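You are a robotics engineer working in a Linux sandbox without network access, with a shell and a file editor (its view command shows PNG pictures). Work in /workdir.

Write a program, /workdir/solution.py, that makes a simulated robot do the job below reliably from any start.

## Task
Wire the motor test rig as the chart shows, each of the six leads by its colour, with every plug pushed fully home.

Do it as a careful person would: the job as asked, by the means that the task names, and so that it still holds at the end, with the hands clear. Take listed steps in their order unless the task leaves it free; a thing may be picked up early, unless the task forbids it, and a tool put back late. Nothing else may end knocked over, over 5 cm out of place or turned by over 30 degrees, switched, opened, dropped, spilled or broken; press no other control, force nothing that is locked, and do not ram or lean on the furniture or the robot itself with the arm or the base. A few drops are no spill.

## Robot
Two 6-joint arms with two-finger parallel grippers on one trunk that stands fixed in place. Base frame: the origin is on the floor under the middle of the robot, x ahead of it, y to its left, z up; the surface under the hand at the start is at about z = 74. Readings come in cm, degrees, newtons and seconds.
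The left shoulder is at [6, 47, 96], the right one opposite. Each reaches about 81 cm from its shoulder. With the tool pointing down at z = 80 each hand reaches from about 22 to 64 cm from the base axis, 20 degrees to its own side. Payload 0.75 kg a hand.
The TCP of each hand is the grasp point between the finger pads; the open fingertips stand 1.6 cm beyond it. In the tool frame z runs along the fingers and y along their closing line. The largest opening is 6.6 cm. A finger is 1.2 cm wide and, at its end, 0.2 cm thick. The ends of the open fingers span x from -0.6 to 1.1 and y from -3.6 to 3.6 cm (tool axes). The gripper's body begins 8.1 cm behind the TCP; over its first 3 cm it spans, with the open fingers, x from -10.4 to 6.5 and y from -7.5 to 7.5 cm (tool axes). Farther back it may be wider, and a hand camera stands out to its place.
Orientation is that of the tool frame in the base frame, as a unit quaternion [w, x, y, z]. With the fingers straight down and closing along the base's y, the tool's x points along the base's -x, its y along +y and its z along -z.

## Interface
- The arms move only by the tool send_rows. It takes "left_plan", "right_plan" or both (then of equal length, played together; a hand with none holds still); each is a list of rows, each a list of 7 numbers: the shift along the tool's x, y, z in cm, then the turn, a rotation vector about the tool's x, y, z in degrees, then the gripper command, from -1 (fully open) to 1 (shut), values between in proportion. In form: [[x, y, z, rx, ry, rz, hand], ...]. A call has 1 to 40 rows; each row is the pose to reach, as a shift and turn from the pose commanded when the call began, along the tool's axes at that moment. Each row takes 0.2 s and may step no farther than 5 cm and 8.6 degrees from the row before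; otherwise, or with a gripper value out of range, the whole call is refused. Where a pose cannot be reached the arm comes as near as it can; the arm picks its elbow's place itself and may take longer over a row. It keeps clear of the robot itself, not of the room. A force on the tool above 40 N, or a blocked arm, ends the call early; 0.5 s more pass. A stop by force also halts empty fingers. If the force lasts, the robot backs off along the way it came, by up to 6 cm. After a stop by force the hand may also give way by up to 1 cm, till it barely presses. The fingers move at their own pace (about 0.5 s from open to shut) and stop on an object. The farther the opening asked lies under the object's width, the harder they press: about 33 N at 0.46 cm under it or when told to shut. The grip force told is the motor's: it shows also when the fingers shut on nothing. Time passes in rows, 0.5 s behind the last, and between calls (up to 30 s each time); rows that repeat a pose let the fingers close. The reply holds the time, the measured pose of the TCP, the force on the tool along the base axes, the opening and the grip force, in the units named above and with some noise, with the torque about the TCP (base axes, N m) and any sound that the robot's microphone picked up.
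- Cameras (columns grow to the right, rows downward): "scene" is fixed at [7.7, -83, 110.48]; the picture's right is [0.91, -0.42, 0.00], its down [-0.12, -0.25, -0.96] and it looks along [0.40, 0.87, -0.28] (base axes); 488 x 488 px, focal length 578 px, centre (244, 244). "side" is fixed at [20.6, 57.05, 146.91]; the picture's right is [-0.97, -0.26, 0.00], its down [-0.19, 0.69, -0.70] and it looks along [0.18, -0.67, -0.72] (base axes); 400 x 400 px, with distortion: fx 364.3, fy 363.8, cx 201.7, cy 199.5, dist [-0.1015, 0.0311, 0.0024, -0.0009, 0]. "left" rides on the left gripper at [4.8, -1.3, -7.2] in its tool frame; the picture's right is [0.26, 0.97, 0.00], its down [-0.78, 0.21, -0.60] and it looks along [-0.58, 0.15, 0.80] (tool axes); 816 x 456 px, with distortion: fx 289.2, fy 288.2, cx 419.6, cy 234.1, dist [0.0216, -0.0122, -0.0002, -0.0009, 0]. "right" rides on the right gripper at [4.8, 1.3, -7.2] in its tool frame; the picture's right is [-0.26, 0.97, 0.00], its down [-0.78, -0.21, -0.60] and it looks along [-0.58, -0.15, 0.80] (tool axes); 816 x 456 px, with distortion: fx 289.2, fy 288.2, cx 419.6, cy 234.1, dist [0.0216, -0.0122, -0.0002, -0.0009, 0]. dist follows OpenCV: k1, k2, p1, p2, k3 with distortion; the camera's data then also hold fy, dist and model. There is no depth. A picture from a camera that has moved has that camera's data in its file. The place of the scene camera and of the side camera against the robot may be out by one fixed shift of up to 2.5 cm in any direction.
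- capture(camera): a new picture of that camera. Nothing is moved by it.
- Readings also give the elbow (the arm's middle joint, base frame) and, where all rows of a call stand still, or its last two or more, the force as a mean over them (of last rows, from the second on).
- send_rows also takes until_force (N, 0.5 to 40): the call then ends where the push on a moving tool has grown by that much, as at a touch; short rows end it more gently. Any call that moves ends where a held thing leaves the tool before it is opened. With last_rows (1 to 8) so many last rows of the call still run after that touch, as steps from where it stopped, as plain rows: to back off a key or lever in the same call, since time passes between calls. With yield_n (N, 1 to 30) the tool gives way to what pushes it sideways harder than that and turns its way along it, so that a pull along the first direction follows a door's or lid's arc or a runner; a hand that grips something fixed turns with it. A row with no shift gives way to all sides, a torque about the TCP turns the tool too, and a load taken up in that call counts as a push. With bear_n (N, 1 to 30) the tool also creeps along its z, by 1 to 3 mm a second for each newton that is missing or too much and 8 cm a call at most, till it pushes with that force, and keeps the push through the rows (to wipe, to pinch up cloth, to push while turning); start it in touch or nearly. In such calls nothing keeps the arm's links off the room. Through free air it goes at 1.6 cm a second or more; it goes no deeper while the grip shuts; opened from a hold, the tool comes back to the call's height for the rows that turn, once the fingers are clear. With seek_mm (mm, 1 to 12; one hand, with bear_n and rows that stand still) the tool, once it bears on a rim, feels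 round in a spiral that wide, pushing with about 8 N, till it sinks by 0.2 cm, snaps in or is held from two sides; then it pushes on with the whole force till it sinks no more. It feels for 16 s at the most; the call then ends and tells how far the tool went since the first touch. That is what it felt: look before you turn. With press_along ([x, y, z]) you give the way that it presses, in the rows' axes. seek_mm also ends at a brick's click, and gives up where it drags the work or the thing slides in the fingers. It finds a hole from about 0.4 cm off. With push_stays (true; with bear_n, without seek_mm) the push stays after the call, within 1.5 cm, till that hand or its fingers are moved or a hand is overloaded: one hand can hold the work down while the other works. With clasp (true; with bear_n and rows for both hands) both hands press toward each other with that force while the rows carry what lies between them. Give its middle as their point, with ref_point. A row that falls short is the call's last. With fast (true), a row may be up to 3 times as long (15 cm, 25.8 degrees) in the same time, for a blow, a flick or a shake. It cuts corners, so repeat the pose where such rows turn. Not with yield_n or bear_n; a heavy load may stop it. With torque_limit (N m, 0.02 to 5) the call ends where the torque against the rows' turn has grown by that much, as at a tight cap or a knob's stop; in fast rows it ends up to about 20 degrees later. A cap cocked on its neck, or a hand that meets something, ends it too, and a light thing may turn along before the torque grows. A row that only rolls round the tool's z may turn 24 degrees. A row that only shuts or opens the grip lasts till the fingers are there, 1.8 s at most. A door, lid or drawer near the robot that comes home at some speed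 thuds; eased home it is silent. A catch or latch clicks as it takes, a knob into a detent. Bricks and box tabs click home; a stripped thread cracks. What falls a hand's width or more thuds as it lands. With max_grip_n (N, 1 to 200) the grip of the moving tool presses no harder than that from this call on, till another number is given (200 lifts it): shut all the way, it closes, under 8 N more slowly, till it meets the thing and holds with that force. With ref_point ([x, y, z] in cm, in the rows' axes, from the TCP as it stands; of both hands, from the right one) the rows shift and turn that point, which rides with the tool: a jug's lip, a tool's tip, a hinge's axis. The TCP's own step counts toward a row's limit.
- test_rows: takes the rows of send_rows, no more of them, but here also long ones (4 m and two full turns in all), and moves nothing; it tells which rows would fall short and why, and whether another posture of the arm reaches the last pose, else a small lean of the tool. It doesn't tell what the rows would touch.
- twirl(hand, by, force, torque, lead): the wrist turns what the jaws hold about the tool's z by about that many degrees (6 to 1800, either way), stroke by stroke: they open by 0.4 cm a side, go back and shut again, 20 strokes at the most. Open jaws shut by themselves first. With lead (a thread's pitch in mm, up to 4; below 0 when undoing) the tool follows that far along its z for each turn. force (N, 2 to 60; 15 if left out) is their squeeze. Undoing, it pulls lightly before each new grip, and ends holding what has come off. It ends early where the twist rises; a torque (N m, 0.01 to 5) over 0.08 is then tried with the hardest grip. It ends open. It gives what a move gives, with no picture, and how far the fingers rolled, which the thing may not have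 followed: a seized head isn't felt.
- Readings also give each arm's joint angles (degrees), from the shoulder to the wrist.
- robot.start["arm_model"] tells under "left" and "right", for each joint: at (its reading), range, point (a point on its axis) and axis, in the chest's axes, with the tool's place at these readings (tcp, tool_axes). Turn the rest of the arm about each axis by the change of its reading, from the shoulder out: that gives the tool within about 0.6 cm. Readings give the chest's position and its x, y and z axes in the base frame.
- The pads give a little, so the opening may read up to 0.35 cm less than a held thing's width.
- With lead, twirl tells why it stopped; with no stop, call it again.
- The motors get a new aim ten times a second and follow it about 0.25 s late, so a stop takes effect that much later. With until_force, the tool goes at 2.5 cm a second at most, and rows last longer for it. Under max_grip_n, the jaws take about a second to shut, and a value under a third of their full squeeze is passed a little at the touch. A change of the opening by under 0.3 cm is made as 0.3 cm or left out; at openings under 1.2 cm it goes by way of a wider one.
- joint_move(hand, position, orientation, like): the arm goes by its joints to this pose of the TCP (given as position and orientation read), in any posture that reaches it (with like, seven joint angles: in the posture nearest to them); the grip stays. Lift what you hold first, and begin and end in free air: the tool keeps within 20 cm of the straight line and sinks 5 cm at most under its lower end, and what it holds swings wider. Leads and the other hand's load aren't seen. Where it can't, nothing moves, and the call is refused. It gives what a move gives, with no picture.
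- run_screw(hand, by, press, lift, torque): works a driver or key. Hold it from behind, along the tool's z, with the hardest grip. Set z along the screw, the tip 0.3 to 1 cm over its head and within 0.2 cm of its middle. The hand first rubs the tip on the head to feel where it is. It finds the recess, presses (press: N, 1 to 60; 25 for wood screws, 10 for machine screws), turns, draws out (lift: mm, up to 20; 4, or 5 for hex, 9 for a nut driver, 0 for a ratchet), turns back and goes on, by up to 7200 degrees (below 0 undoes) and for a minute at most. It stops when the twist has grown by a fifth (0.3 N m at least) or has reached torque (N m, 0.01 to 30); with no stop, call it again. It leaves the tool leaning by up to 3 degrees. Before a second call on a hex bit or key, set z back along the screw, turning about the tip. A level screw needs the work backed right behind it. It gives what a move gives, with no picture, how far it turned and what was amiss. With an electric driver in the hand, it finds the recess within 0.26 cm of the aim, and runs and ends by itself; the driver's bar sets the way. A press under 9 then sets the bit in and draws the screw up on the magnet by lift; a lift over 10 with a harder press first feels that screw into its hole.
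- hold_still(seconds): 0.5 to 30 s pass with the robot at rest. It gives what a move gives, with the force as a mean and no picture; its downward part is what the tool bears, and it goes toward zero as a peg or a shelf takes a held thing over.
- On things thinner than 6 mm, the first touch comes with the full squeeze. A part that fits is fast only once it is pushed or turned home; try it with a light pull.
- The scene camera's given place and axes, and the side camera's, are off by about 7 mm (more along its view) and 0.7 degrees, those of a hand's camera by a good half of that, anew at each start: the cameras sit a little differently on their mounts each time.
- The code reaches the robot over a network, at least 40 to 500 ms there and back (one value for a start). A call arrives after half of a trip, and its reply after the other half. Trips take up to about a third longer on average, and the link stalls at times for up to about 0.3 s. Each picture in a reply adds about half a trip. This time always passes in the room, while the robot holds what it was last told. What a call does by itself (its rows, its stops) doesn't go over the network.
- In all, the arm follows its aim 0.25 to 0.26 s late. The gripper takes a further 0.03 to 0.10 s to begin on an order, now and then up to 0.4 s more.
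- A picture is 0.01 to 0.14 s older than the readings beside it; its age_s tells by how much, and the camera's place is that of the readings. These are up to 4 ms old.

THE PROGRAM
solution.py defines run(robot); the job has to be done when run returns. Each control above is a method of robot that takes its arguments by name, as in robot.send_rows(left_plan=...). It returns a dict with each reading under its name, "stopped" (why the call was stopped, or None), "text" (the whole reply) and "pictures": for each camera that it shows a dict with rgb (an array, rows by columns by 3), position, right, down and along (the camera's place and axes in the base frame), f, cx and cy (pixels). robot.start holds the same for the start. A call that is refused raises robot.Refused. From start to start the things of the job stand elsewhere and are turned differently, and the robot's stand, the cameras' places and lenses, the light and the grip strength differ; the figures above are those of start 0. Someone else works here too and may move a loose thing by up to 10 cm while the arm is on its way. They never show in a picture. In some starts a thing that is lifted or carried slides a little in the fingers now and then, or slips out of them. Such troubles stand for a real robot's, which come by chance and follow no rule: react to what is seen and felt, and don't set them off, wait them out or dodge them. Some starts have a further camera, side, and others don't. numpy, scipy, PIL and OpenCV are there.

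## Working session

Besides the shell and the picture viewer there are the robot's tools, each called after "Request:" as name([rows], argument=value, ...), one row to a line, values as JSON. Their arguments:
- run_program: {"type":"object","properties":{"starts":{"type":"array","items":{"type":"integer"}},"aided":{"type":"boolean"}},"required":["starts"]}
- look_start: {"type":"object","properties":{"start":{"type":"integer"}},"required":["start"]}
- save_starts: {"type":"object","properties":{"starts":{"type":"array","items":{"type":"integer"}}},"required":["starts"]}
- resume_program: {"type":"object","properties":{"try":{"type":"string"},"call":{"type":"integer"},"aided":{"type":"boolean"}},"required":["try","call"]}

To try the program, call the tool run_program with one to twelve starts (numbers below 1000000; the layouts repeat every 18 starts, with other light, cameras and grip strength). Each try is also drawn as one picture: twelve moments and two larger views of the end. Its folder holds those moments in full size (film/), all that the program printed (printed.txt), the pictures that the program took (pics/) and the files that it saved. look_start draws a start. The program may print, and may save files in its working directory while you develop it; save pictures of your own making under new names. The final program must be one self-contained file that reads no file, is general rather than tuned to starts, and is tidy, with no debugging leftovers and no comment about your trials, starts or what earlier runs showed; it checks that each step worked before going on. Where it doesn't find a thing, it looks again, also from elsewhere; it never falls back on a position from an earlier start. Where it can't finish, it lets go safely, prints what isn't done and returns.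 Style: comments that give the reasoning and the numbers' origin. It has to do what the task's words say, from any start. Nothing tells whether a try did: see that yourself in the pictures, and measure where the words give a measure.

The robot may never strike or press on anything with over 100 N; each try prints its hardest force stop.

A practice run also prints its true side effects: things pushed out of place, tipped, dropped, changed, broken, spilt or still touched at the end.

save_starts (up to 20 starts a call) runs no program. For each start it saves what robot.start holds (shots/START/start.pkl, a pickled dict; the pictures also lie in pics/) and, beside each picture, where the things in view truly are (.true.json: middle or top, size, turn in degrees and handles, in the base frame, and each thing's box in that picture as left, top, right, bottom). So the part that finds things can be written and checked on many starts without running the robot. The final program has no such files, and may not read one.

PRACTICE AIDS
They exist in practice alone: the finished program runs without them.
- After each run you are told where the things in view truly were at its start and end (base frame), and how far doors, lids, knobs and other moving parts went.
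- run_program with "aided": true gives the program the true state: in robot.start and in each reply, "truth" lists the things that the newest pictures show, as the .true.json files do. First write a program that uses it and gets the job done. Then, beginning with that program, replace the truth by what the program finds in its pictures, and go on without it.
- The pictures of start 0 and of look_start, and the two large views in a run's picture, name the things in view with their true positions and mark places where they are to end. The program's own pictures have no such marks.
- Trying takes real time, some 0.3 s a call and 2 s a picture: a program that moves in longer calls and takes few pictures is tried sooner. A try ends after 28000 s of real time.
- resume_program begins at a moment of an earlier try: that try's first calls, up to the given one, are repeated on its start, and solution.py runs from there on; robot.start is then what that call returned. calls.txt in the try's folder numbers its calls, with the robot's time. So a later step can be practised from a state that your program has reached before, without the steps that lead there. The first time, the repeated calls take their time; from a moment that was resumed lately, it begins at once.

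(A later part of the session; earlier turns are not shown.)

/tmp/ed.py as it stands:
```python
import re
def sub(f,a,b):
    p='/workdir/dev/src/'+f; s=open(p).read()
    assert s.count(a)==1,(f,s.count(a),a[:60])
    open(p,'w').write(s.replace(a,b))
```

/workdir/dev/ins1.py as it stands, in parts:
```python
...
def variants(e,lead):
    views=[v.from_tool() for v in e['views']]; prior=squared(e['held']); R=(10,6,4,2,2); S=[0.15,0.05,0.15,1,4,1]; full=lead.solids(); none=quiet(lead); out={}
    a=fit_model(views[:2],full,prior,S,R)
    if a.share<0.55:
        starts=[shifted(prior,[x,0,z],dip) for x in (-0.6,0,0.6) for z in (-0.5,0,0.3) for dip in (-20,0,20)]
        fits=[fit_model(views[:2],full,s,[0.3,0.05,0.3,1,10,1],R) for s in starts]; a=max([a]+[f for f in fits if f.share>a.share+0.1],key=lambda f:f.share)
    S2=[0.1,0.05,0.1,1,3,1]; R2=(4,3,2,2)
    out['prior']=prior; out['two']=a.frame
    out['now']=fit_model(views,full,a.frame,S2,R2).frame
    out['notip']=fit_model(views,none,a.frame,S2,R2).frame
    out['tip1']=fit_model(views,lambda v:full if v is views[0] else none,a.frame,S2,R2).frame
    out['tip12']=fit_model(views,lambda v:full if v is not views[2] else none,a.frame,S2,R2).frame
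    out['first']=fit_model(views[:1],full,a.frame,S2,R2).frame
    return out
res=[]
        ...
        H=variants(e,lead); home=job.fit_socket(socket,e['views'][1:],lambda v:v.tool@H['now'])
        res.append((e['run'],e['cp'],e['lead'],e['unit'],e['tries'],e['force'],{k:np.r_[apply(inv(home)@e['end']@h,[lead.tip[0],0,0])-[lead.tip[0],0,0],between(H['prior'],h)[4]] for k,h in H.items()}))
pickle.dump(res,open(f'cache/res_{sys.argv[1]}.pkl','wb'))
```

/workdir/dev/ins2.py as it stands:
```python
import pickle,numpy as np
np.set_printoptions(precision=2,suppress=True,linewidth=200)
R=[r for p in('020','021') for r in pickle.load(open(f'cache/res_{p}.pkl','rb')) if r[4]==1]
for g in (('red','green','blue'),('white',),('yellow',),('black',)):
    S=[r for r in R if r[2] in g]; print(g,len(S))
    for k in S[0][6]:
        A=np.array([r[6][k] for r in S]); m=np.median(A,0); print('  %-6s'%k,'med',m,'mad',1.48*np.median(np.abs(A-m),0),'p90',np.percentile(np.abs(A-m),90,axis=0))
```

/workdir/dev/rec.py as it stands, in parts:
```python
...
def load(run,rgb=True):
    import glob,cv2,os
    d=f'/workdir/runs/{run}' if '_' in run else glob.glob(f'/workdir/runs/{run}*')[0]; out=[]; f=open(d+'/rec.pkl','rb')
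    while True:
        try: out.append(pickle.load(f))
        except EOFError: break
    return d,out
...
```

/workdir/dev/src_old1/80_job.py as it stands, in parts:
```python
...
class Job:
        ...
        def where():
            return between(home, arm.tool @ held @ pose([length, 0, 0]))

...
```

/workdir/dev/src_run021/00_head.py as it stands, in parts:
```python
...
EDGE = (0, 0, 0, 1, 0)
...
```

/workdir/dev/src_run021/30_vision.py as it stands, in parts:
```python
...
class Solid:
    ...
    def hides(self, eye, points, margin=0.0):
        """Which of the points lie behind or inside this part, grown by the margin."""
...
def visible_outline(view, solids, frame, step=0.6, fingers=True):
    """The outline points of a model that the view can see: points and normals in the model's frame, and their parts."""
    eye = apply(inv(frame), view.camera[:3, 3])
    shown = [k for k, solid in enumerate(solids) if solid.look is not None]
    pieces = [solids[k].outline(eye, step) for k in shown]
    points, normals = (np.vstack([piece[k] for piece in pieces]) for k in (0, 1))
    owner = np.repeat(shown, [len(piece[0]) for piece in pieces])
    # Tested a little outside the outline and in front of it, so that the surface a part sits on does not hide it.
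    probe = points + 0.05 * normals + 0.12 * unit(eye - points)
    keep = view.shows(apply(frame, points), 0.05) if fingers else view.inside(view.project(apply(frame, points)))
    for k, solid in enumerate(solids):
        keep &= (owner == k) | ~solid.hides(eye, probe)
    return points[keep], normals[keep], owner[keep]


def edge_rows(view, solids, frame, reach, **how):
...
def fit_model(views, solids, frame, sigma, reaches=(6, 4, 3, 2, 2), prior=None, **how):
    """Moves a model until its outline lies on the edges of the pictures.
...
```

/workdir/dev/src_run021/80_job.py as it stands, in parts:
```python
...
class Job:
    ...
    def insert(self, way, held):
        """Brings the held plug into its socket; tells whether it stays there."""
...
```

```bash
cd /workdir/dev; export OMP_NUM_THREADS=1; cat > /tmp/e2.py <<'E'
import sys; sys.path.insert(0,'/tmp')
from ed import sub
sub('30_vision.py','''    for k, solid in enumerate(solids):
        keep &= (owner == k) | ~solid.hides(eye, probe)
''','''    for k, solid in enumerate(solids):
        # Against a part of its own colour, an outline does not show even if it lies in front.
        alike = np.array([other.look == solid.look != EDGE for other in solids])[owner, None]
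        keep &= (owner == k) | ~solid.hides(eye, np.where(alike, 2 * probe - eye, probe))
''')
E
python /tmp/e2.py; python - <<'E'
s=open('/workdir/dev/ins1.py').read()
a=s.index("    out['notip']"); b=s.index("    return out")
s=s[:a]+'''    out['share']=None; e['share']=a.share; del out['share']
    for name,sig in (('t2',[0.12,0.05,0.1,1,2,1]),('t1',[0.1,0.05,0.07,1,1.2,1])):
        out[name]=fit_model(views,full,prior,sig,(6,4,3,2,2)).frame
    out['t2tip1']=fit_model(views,lambda v:full if v is views[0] else none,prior,[0.12,0.05,0.1,1,2,1],(6,4,3,2,2)).frame
    out['t4notip']=fit_model(views,none,prior,S,R).frame
'''+s[b:]
s=s.replace("for k,h in H.items()}))","for k,h in H.items()},e['share']))")
open('/workdir/dev/ins1.py','w').write(s)
E
python ins1.py 020 & python ins1.py 021; python ins1.py miss; wait; echo "    print('  share',np.percentile([r[7] for r in S],[0,5,50]))" >> ins2.py; python ins2.py; python - <<'E'
import pickle,numpy as np
np.set_printoptions(precision=2,suppress=True,linewidth=250)
for r in pickle.load(open('cache/res_miss.pkl','rb')):
    n=r[6]['prior']
    if r[2]=='white': print(r[:5],n[:3],' '.join(f'{k}:{(v-n)[2]:.2f}/{v[3]:.0f}' for k,v in r[6].items()))
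E
```

```text
('red', 'green', 'blue') 140
  prior  med [ 0.1  -0.   -0.09  0.  ] mad [0.08 0.04 0.06 0.  ] p90 [0.17 0.06 0.1  0.  ]
  two    med [ 0.13  0.   -0.02 -0.14] mad [0.06 0.03 0.04 0.52] p90 [0.11 0.06 0.07 2.25]
  now    med [ 0.13  0.01 -0.01 -0.28] mad [0.06 0.04 0.04 0.57] p90 [0.11 0.07 0.07 2.  ]
  t2     med [ 0.13  0.01 -0.03 -0.  ] mad [0.06 0.04 0.06 0.6 ] p90 [0.12 0.07 0.13 2.81]
  t1     med [ 0.13  0.01 -0.03 -0.05] mad [0.06 0.04 0.06 0.56] p90 [0.13 0.06 0.13 1.82]
  t2tip1 med [ 0.13  0.01 -0.02 -0.09] mad [0.06 0.03 0.04 0.47] p90 [0.11 0.06 0.06 1.02]
  t4notip med [ 0.11  0.   -0.01  0.05] mad [0.06 0.03 0.04 0.63] p90 [0.1  0.06 0.07 1.69]
  share [0.72 0.79 0.96]
('white',) 47
  prior  med [-0.03  0.02 -0.03 -0.  ] mad [0.08 0.03 0.07 0.  ] p90 [0.14 0.05 0.14 0.  ]
  two    med [ 0.01  0.01 -0.    0.55] mad [0.07 0.03 0.05 1.84] p90 [0.1  0.05 0.17 3.55]
  now    med [0.01 0.02 0.02 0.38] mad [0.08 0.04 0.04 2.27] p90 [0.11 0.05 0.15 3.82]
  t2     med [0.   0.02 0.02 0.16] mad [0.09 0.03 0.04 1.73] p90 [0.11 0.06 0.13 2.97]
  t1     med [0.   0.02 0.01 0.11] mad [0.09 0.03 0.06 1.02] p90 [0.15 0.06 0.15 1.96]
  t2tip1 med [ 0.01  0.02  0.03 -0.63] mad [0.09 0.03 0.04 2.44] p90 [0.12 0.05 0.1  2.36]
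  t4notip med [ 0.02  0.02  0.03 -1.02] mad [0.08 0.03 0.05 2.82] p90 [0.12 0.05 0.12 2.82]
  share [0.61 0.62 0.77]
('yellow',) 47
  prior  med [ 0.01  0.   -0.07  0.  ] mad [0.05 0.02 0.05 0.  ] p90 [0.1  0.04 0.09 0.  ]
  two    med [ 0.1   0.01  0.02 -1.01] mad [0.05 0.02 0.05 0.78] p90 [0.08 0.05 0.08 1.65]
  now    med [ 0.12  0.01  0.02 -1.43] mad [0.05 0.03 0.05 0.6 ] p90 [0.08 0.06 0.09 1.96]
  t2     med [ 0.09  0.01  0.02 -0.99] mad [0.04 0.03 0.05 0.65] p90 [0.08 0.05 0.08 1.55]
  t1     med [ 0.08  0.01  0.01 -0.72] mad [0.04 0.03 0.05 0.5 ] p90 [0.08 0.05 0.08 0.96]
  t2tip1 med [ 0.09  0.01  0.02 -1.02] mad [0.04 0.02 0.05 0.63] p90 [0.08 0.05 0.08 1.63]
  t4notip med [ 0.11  0.01  0.02 -1.37] mad [0.05 0.02 0.05 0.57] p90 [0.08 0.05 0.08 2.  ]
  share [0.76 0.8  0.86]
('black',) 49
  prior  med [ 0.05  0.01 -0.08  0.  ] mad [0.05 0.03 0.05 0.  ] p90 [0.15 0.05 0.1  0.  ]
  two    med [ 0.08  0.   -0.02 -0.2 ] mad [0.04 0.03 0.02 1.6 ] p90 [0.12 0.04 0.05 4.05]
  now    med [ 0.08  0.   -0.01 -0.17] mad [0.06 0.03 0.02 1.84] p90 [0.15 0.04 0.05 4.  ]
  t2     med [ 0.07  0.01 -0.02 -0.05] mad [0.04 0.03 0.03 0.83] p90 [0.14 0.05 0.06 2.63]
  t1     med [ 0.08  0.   -0.03 -0.03] mad [0.04 0.03 0.04 0.4 ] p90 [0.14 0.05 0.08 1.32]
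  t2tip1 med [ 0.08  0.01 -0.02 -0.12] mad [0.04 0.03 0.03 0.8 ] p90 [0.13 0.04 0.06 2.29]
  t4notip med [ 0.09  0.01 -0.01 -0.34] mad [0.03 0.03 0.03 1.17] p90 [0.09 0.05 0.05 3.5 ]
  share [0.57 0.62 0.68]
('016_start42', 423, 'white', 'jog unit', 2) [-0.43  0.02 -0.34] prior:0.00/0 two:0.01/1 now:0.03/1 t2:0.03/1 t1:0.03/0 t2tip1:0.05/-2 t4notip:0.06/-3
('021_start56', 290, 'white', 'driver', 2) [-0.42  0.06 -0.05] prior:0.00/0 two:-0.11/6 now:-0.11/5 t2:-0.10/3 t1:-0.10/3 t2tip1:0.13/-1 t4notip:0.13/-1
('021_start63', 311, 'white', 'jog unit', 2) [-0.58  0.02 -0.45] prior:0.00/-0 two:0.03/-0 now:0.13/-3 t2:0.14/-3 t1:0.12/-2 t2tip1:0.14/-3 t4notip:0.15/-3
('021_start63', 355, 'white', 'jog unit', 2) [-0.42  0.   -0.49] prior:0.00/0 two:0.22/-8 now:0.30/-10 t2:0.25/-7 t1:0.15/-1 t2tip1:0.26/-7 t4notip:0.30/-10
```

```bash
cd /workdir/dev; wc -l src/*; cat src/00_head* src/10_geometry* src/20_arm*
```

```text
   23 src/00_head.py
   49 src/10_geometry.py
   61 src/20_arm.py
  200 src/30_vision.py
  106 src/40_hand.py
   66 src/45_models.py
  196 src/50_motion.py
   28 src/55_survey.py
  199 src/60_find.py
  284 src/70_plan.py
  408 src/80_job.py
 1620 total
"""Wires the motor test rig."""
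import contextlib
import copy
import functools
import itertools
from collections import Counter
from typing import NamedTuple

import cv2
import numpy as np
from numpy.linalg import inv, norm
from scipy.ndimage import gaussian_filter1d, map_coordinates
from scipy.spatial import ConvexHull
from scipy.spatial.transform import Rotation

TABLE = 74.0

# How an outline shows in a picture: weights of the step in red, green and blue towards the inside,
# of a step of any colour, and of a thin light line.
EDGE = (0, 0, 0, 1, 0)
LINE = (0, 0, 0, 0, 1)
LIGHT = (1 / 3, 1 / 3, 1 / 3, 0, 0)
DARK = (-1 / 3, -1 / 3, -1 / 3, 0, 0)
# ------------------------------------------------------------------ geometry
# Poses are 4 x 4 matrices, lengths are in cm, and angles in degrees unless marked otherwise.

def rot(vector):
    """Rotation matrix of a rotation vector in degrees."""
    return cv2.Rodrigues(np.radians(np.asarray(vector, float)))[0]


def rotvec(matrix):
    return Rotation.from_matrix(matrix).as_rotvec(degrees=True)


def pose(position=(0, 0, 0), rotation=None):
    out = np.eye(4)
    out[:3, 3] = position
    if rotation is not None:
        out[:3, :3] = rotation
    return out


def flat_pose(position, heading):
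    return pose(position, rot([0, 0, heading]))


def apply(frame, points):
    return np.asarray(points, float) @ frame[:3, :3].T + frame[:3, 3]


def nudged(frame, twist):
    """The frame after a shift and a turn, both given in its own axes."""
    return frame @ pose(twist[:3], rot(twist[3:]))


def between(start, end):
    """The shift and turn that lead from one frame to the other, in the axes of the first."""
    step = inv(start) @ end
    return np.r_[step[:3, 3], rotvec(step[:3, :3])]


def heading_of(frame):
    return np.degrees(np.arctan2(frame[1, 0], frame[0, 0]))


def wrapped(angle):
    return (angle + 180) % 360 - 180


def unit(vectors):
    return vectors / (norm(vectors, axis=-1, keepdims=True) + 1e-12)
# ------------------------------------------------------------------ one arm's kinematics

class Kinematics:
    """One arm's chain, taken from the arm model, and what is known of the errors in its readings.

    The true joint angles are the read ones plus constant offsets, and the camera sits on the true
    tool at the pose mount. Both start from the given values and are calibrated from pictures.
    """

    def __init__(self, hand, start):
        self.hand, self.side = hand, 1 if hand == "left" else -1
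        model = start["arm_model"][hand]
        used = [k for k, (low, high) in enumerate(model["range"]) if high > low]
        self.limits = np.array(model["range"], float)[used]
        points = np.array(model["point"], float)[used]
        self.shoulder = points[1] + np.round(start["chest position"], 1)
        self.upper, self.fore = norm(points[2] - points[1]), norm(points[4] - points[2])
        self.wrist = norm(np.array(model["tcp"]) - points[4])
        bend = np.degrees(np.arccos(unit(points[2] - points[1]) @ unit(points[4] - points[2])))
        self.crook = model["at"][used[2]] - bend  # the elbow's reading when the arm is straight
        self.offsets = np.zeros(6)
        self.given_mount = inv(read_pose(start, hand)) @ camera_pose(start["pictures"][hand])
        self.mount = self.seen_mount = self.given_mount

    def forward(self, joints):
        waist, shoulder, elbow, roll, pitch, spin = joints
        upper = rot([0, 0, -self.side * waist]) @ rot([0, shoulder + self.crook, 0])
        fore = upper @ rot([0, elbow - self.crook, 0])
        tool = fore @ rot([0, 0, -self.side * roll]) @ rot([0, pitch, 0]) @ rot([0, 0, -self.side * spin])
        return pose(self.shoulder + self.upper * upper[:, 2] + self.fore * fore[:, 2] + self.wrist * tool[:, 2], tool)

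    def inverse(self, tool):
        """The joint angles for a tool pose, with the elbow up and the wrist bent down."""
        to_wrist = tool[:3, 3] - self.wrist * tool[:3, 2] - self.shoulder
        waist = np.degrees(np.arctan2(to_wrist[1], to_wrist[0]))
        cosine = (to_wrist @ to_wrist - self.upper ** 2 - self.fore ** 2) / (2 * self.upper * self.fore)
        bend = np.arccos(np.clip(cosine, -1, 1))
        lean = np.arctan2(norm(to_wrist[:2]), to_wrist[2]) - np.arctan2(self.fore * np.sin(bend),
                                                                      self.upper + self.fore * np.cos(bend))
        rest = (rot([0, 0, waist]) @ rot([0, np.degrees(lean + bend), 0])).T @ tool[:3, :3]
        roll, spin = np.degrees([np.arctan2(rest[1, 2], rest[0, 2]), np.arctan2(rest[2, 1], -rest[2, 0])])
        return np.array([-self.side * waist, np.degrees(lean) - self.crook, np.degrees(bend) + self.crook,
                         -self.side * roll, np.degrees(np.arccos(np.clip(rest[2, 2], -1, 1))), -self.side * spin])

    def slack(self, tool):
        """How far the wrist stays short of the straight arm's length at this pose."""
        return self.upper + self.fore - norm(tool[:3, 3] - self.wrist * tool[:3, 2] - self.shoulder)

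    def view(self, picture, gap):
        # The camera's reading has finer steps than the tool's, so the joint angles are taken from it.
        return View(picture, self, self.inverse(camera_pose(picture) @ inv(self.given_mount)), gap)


def read_pose(reply, hand):
    w, x, y, z = reply[hand + "_orientation"]
    return pose(reply[hand + "_position"], Rotation.from_quat([x, y, z, w]).as_matrix())


def camera_pose(picture):
    axes = np.array([picture["right"], picture["down"], picture["along"]], float).T
    return pose(picture["position"], Rotation.from_matrix(axes).as_matrix())
```

```bash
cd /workdir/dev; cat src/70_plan* 
```

```text
# ------------------------------------------------------------------ planning

# The gripper's body with the camera, from the robot's description.
PALM = box((-10.4, 7.0), (-7.5, 7.5), (-12, -8.1), look=None)
# How far the jaws may be turned against a plug, which gains reach.
SKEWS = (0, 12, -12, 24, -24)
# So many square cm of other leads at the fingertips are taken for noise; a cable across them makes 0.7 or more.
SAFE = 0.12
# Held farther back than this, on 5 cm of cable, a plug dangles too freely to be laid down at a chosen place.
DANGLING = BODY + RELIEF + 5


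class Socket(NamedTuple):
    lead: Lead
    unit: str

    def frame(self, units):
        """Where the plug's frame lies once it is home."""
        if self.unit == "driver":
            return units[self.unit] @ pose([0, self.lead.port, SOCKET_HEIGHT])
        return units[self.unit] @ pose([-0.045 if UNITS[self.unit] is MOTOR else 0, 0, SOCKET_HEIGHT])


SOCKETS = [Socket(lead, name) for lead in LEADS for name in ("driver", lead.device)]


@functools.cache
def fingertips(pitch):
    """The tool in a level frame that lies between the pads, at the height of their lowest corner."""
    axes = tool_pose((0, 0, 0), 0, pitch)[:3, :3]
    lowest = min((axes @ [x, 0, 1.67])[2] for x in (-0.14, 0.86))
    return pose([-(axes @ [0.35, 0, 1.2])[0], 0, -lowest], axes)


def hold(pitch, back=1.45, skew=0.0):
    """The tool in a plug's frame, with the fingertips 4 mm below its axis and that far behind its front."""
    return flat_pose([-back, 0, -0.4], skew) @ fingertips(pitch)


def width_at(lead, skew):
    """Half the opening that a plug takes up between pads 1.5 cm long that are turned against it."""
    return lead.body[0] / np.cos(np.radians(skew)) + 0.75 * np.tan(np.radians(abs(skew)))


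def raised(frame, by):
    return pose([0, 0, by]) @ frame


def lookout(tool):
    """Behind and above a pose at a socket and tipped down, so that a held plug is seen against the table."""
    return pose(tool[:3, 3] + [-10, 0, 2.5], tool[:3, :3] @ rot([0, 15, 0]))


def within_reach(arm, tool, care=1.0):
    """Whether the arm gets there short of being straight, and clear of the wrist's singular posture.

    Plans are made with full care, which leaves room for things to turn out a little differently.
    """
    joints, spare = arm.inverse(tool), care * np.array([12, 4, 4, 12, 12, 12])  # the wrist's readings may be far off
    return (arm.slack(tool) > 1.8 * care and joints[4] > 16 * care and abs(joints[3]) < 110
            and (joints > arm.limits[:, 0] + spare).all() and (joints < arm.limits[:, 1] - spare).all())


def clear_of_rig(tool, row, gap):
    """Whether the hand stays before the units or above them, and short of the chart behind them."""
    edge = np.linspace(FINGER_EDGES[0, 0], FINGER_EDGES[0, 1], 8)
    finger = np.vstack([edge, FINGER[0].points, FINGER[2].points]) + [0, gap / 2, 0]
    depth, _, height = apply(inv(row) @ tool, np.vstack([PALM.points, finger, finger * [1, -1, 1]])).T
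    # The casings are up to 7.4 cm high; set back by a centimetre, knobs and flags reach 10.5 cm.
    return bool(((depth < -0.15) | (height > 7.8) & (depth < 0.9) | (height > 11.5) & (depth < 8.5)).all())


def touches(tool, gap, points, margin):
    local = apply(inv(tool), points)
    mirrored = np.c_[local[:, 0], np.abs(local[:, 1]) - gap / 2, local[:, 2]]
    return PALM.holds(local, margin).any() or any(part.holds(mirrored, margin).any() for part in FINGER)


class Grasp(NamedTuple):
    """A place at which to take a loose plug, by its body or by the cable behind it."""
    lead: Lead
    plug: np.ndarray
    back: float       # how far behind the plug's front
    skew: float       # how far the jaws are turned against the plug, which they square up as they shut
    site: np.ndarray  # the frame of the fingertips there
    opening: float
    risk: float       # how many square cm of cable are in the way of the fingertips
    draw: float       # how far it is drawn back along the table before it is lifted

    @property
    def by_body(self):
        return self.back < BODY

    @property
    def drawn(self):
        """The shift that takes it out backwards from under what lies across it."""
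        return pose([0, 0, 0.2] - self.draw * (self.site[:3, :3] @ rot([0, 0, -self.skew]))[:, 0])

    @property
    def cost(self):
        """Best is a clear and square hold round the middle of the body, with a wide opening."""
        if self.by_body:
            spare_lost = width_at(self.lead, self.skew) + 0.5 - self.opening / 2
            return 40 * self.risk + 4 * abs(self.back - 1.45) + abs(self.skew) / 5 + 10 * spare_lost
        return 40 * self.risk + 1 + self.back


class Way(NamedTuple):
    """Takes a plug to a socket or to a spot on the table; with neither, it is only drawn back."""
    cost: float
    grasp: Grasp
    arm: Arm
    pitch: float
    socket: Socket = None
    spot: np.ndarray = None


class Bench:
    """What is known of the rig and the leads, and what can be done with them."""

    def __init__(self, arms, units):
        self.arms, self.units, self.row = arms, units, units["driver"]
        self.table = self.row[2, 3] - 0.05  # the casings' rounded feet make the fit end this much too high
        self.loose, self.plugged, self.map = {}, set(), None
        self.failed_grasps, self.chance = [], np.random.default_rng(0)
        self.setbacks, self.moves = Counter(), Counter()  # of each lead, since a plug of it last went in
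        self.dips = Counter()  # how far the plug of a lead that was last seen from close by points downward

    def open_sockets(self, lead):
        return [socket for socket in SOCKETS if socket.lead is lead and socket not in self.plugged]

    def plugged_parts(self, but=None):
        return [part for socket in SOCKETS if socket in self.plugged and socket != but
                for part in placed(socket.lead.solids(), socket.frame(self.units))]

    def chart(self, views):
        tabs = [part for name, frame in self.units.items() for part in placed(UNITS[name][1:2], frame)]
        self.map = TableMap(views, raised(self.row, -0.05), tabs + self.plugged_parts())

    def doubt(self, lead):
        """A random extra cost that grows with the failures, so that the next attempt is a different one."""
        return 3 * self.chance.random() * (self.setbacks[lead] + 0.5 * self.moves[lead])

    def overhung(self, place, half_width, length=4.0):
        """Whether a plug in its socket, or the first length of its cable, hangs over a place on the table."""
        offsets = [apply(inv(socket.frame(self.units)), place) for socket in self.plugged]
        return any(depth > -BODY - RELIEF - length and abs(along) < half_width + 0.3 for depth, along, _ in offsets)

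    def risk(self, lead, site, half_opening):
        """How many square cm of other leads lie under or between the fingertips; they count double where they hang."""
        # The pads are 1.5 cm long where they meet a plug, and a fingertip is 2 mm thick.
        outer = half_opening + 0.35
        if self.overhung(site[:3, 3], outer):
            return np.inf  # pressing down there would lever a plug out of its socket
        area = self.map.covered(site, (-0.85, 0.85), (-outer, outer), [other for other in LEADS if other is not lead])
        return area * (2 if self.overhung(site[:3, 3], 6, 7.5) else 1)

    def grasps(self, lead, plug):
        middle, others = middle_of(plug), [other for other in LEADS if other is not lead]
        # Level whatever the plug's roll, as the jaws square it up, and 2 mm above the table.
        level = flat_pose([*middle[:2], max(self.table + 0.2, middle[2] - 0.6)], heading_of(plug))
        places = [(back, skew, level @ flat_pose([BODY / 2 - back, 0, 0], skew), width_at(lead, skew), spare)
                  for back in (1.45, 1.0, 2.0) for skew in SKEWS for spare in (0.5, 0.3)]
        # The cable is only 4 mm thick, so for it the fingertips go down on to the table.
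        places += [(BODY + RELIEF / 2 + k * STRIDE, 0, raised(frame, self.table - frame[2, 3]), 0.4 if k < 2 else 0.2, 0.45)
                   for k, frame in enumerate(self.map.trace(lead, plug)) if k]
        under_sockets = apply(inv(self.row), plug[:3, 3])[0] > -BODY - RELIEF - lead.tip[0]
        for back, skew, site, half, spare in places:
            risk = self.risk(lead, site, half + spare)
            if risk > 1.5:
                continue
            risk += sum(self.map.covered(site, (-0.85, 0.85), sorted(side * (half + np.array([0.5, spare + 0.35]))), [lead])
                        for side in (1, -1))
            risk += 0.3 * sum(abs(grasp.back - back) < 0.3 and norm(grasp.plug[:3, 3] - plug[:3, 3]) < 1
                              for grasp in self.failed_grasps)
            crossed = min(self.map.covered(level, (BODY / 2 - back, BODY / 2 + lead.tip[0] + 0.4), sides, others)
                          for sides in ((0.9, 1.5), (-1.5, -0.9))) > 0.1
            draw = min(back, BODY + RELIEF) + lead.tip[0] + 0.5 if crossed or under_sockets and back > BODY else 0
            yield Grasp(lead, plug, back, skew, site, 2 * (half + spare), risk, draw)

    def can_reach(self, arm, tool, gap):
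        taken = np.array([apply(socket.frame(self.units), [-back, 0, 0]) for socket in self.plugged
                          for back in (0.7, 2, 3.3)]).reshape(-1, 3)
        return (within_reach(arm, tool) and within_reach(arm, raised(tool, 8)) and clear_of_rig(tool, self.row, gap)
                and not touches(tool, gap, taken, 0.8))

    def can_take(self, grasp, arm, pitch):
        tool = grasp.site @ fingertips(pitch)
        return self.can_reach(arm, tool, grasp.opening) and within_reach(arm, grasp.drawn @ tool, care=0.7)

    def takers(self, grasp):
        """The (arm, pitch) with which a grasp can be made, the handiest first."""
        pitches = (20, 10, 30, 0, 40) if grasp.by_body else (10, 0, 20, 30, 40)
        return [(arm, pitch) for pitch in pitches for arm in self.arms if self.can_take(grasp, arm, pitch)]

    def givers(self, socket, back=1.45):
        """The (cost, arm, pitch) with which to take a plug so that it can enter a socket.

        A nearly straight arm is hard to aim. For a plug that lies tilted, the hand is tilted with it.
        """
        home = socket.frame(self.units)
        tools = [(arm, pitch, home @ hold(pitch, back)) for arm in self.arms for pitch in range(10, 50, 5)]
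        return [(abs(pitch - 30) / 5 + max(0, 8 - arm.slack(tool)), arm, pitch - self.dips[socket.lead])
                for arm, pitch, tool in tools if within_reach(arm, tool) and within_reach(arm, lookout(tool))
                and clear_of_rig(home @ hold(pitch, back - 0.2), self.row, 2.7)]

    def direct(self, grasps, socket):
        """The best way for a plug straight to a socket, or None."""
        grasps = [grasp for grasp in grasps if grasp.by_body and not on_its_side(grasp.plug, grasp.lead)]
        givers = {back: self.givers(socket, back) for back in {grasp.back for grasp in grasps}}
        ways = [Way(cost + grasp.cost + self.doubt(socket.lead), grasp, arm, pitch, socket)
                for grasp in grasps for cost, arm, pitch in givers[grasp.back]]
        return next((way for way in sorted(ways, key=lambda way: way.cost) if self.can_take(*way[1:4])), None)

    def spots(self, plug, socket):
        """Places on the table from which a plug could go straight to a socket, as (cost, frame), the best first."""
        lead, givers, goal = socket.lead, self.givers(socket)[::-2], socket.frame(self.units)[:3, 3]
        anchors = [other.frame(self.units) for other in self.plugged if other.lead is lead]
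        far_end = (anchors + [other for other in self.loose[lead] if other is not plug] + [plug])[0]
        far_along = apply(inv(self.row), far_end[:3, 3])[1]

        def prospect(frame):
            """What the grasp would cost that takes the plug on from there, 25 at most."""
            best = 25
            for skew in SKEWS:
                site = frame @ flat_pose([-1.45, 0, -0.4], skew)
                if abs(skew) / 5 < best and any(self.can_reach(arm, site @ fingertips(pitch), 3.3) for _, arm, pitch in givers):
                    best = min(best, abs(skew) / 5 + 40 * self.risk(lead, site, width_at(lead, skew) + 0.4))
            return best

        spots = []
        for depth, along in itertools.product(np.arange(-6, -20, -1.5), np.arange(-42, 42.1, 1.0)):
            # Let go, a plug splays out about half as much again as the line from the bottom of its cable's loop,
            # which lies some 27 cm before the row.
            heading = 1.45 * np.degrees(np.arctan2((along - far_along) / 2, depth + 27))
            spot = self.row @ flat_pose([depth, along, lead.body[1]], np.clip(heading, -90, 90))
            # The cable is 37 cm long between its plugs and needs some of that for its bends.
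            taut = any(norm((spot - anchor)[:3] @ [-BODY - RELIEF, 0, 0, 1]) > 33.3 for anchor in anchors)
            if taut or norm(spot[:3, 3] - goal) > 24 or prospect(spot) == 25:
                continue
            cost = norm(spot[:3, 3] - plug[:3, 3]) + 0.25 * norm(spot[:3, 3] - goal) + self.doubt(lead)
            cost += 5 * self.map.covered(spot, (-BODY - 1, 1), (-1.5, 1.5), unseen=0.15)
            cost += self.map.covered(spot, (-BODY - 3, 2.5), (-3, 3), unseen=0.15)
            # It may spring back or aside by most of a centimetre, and turn by 12 degrees.
            cost += 0.5 * sum(prospect(spot @ flat_pose([back, side, 0], turn))
                              for back, side, turn in ((0, 0.7, 12), (0, -0.7, -12), (-0.8, 0.4, -8), (-0.8, -0.4, 8)))
            spots.append((cost, spot))
        return sorted(spots, key=lambda pair: pair[0])

    def staging(self, grasps, socket):
        """The best way for a plug to a spot from which it can go on to the socket, or None."""
        grasps = sorted((grasp for grasp in grasps if grasp.back < DANGLING), key=lambda grasp: grasp.cost)
        spots = grasps and self.spots(grasps[0].plug, socket)
        # The more often it has been moved to no avail, the more readily a cramped grasp is risked instead.
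        ways = (Way(8 + 5 * self.moves[socket.lead] + cost / 5 + grasp.cost, grasp, arm, pitch, spot=spot) for grasp in grasps
                for (cost, spot), (arm, pitch) in itertools.product(spots, self.takers(grasp))
                if self.can_reach(arm, spot @ hold(pitch, grasp.back), grasp.opening))
        return next(ways, None)

    def tug(self, grasps):
        """The best way to draw a plug out into the open by its cable, or None."""
        grasps = [grasp._replace(draw=7, opening=grasp.opening + 0.3) for grasp in grasps if not grasp.by_body]
        ways = [Way(30 + 40 * grasp.risk + grasp.back / 4 + self.doubt(grasp.lead), grasp, *taker)
                for grasp in grasps for taker in self.takers(grasp)[:1]]
        return min(ways, key=lambda way: way.cost, default=None)

    def pairs(self, lead):
        """The loose plugs of a lead with their sockets: the left one goes left, so that the cable does not cross itself."""
        ahead = self.row[:3, 0] + sum(plug[:3, 0] for plug in self.loose[lead])
        plugs = sorted(self.loose[lead], key=lambda plug: np.cross(ahead, middle_of(plug))[2])
        sockets = sorted(self.open_sockets(lead), key=lambda socket: socket.frame(self.units)[1, 3])
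        if len(plugs) == 1:
            sockets.sort(key=lambda socket: norm((socket.frame(self.units) - plugs[0])[:3, 3]))
        return zip(plugs, sockets)

    def next_way(self, lead):
        """What to do next with a lead, or None: a plug goes straight into its socket if that is safe."""
        choices = [(list(self.grasps(lead, plug)), socket) for plug, socket in self.pairs(lead)]
        ways = [self.direct(grasps, socket) for grasps, socket in choices]
        if any(way and way.grasp.risk < SAFE for way in ways):
            ways = [way for way in ways if way and way.grasp.risk < SAFE]
        else:
            ways += [way for grasps, socket in choices for way in (self.staging(grasps, socket), self.tug(grasps))]
        return min(filter(None, ways), key=lambda way: way.cost, default=None)
```

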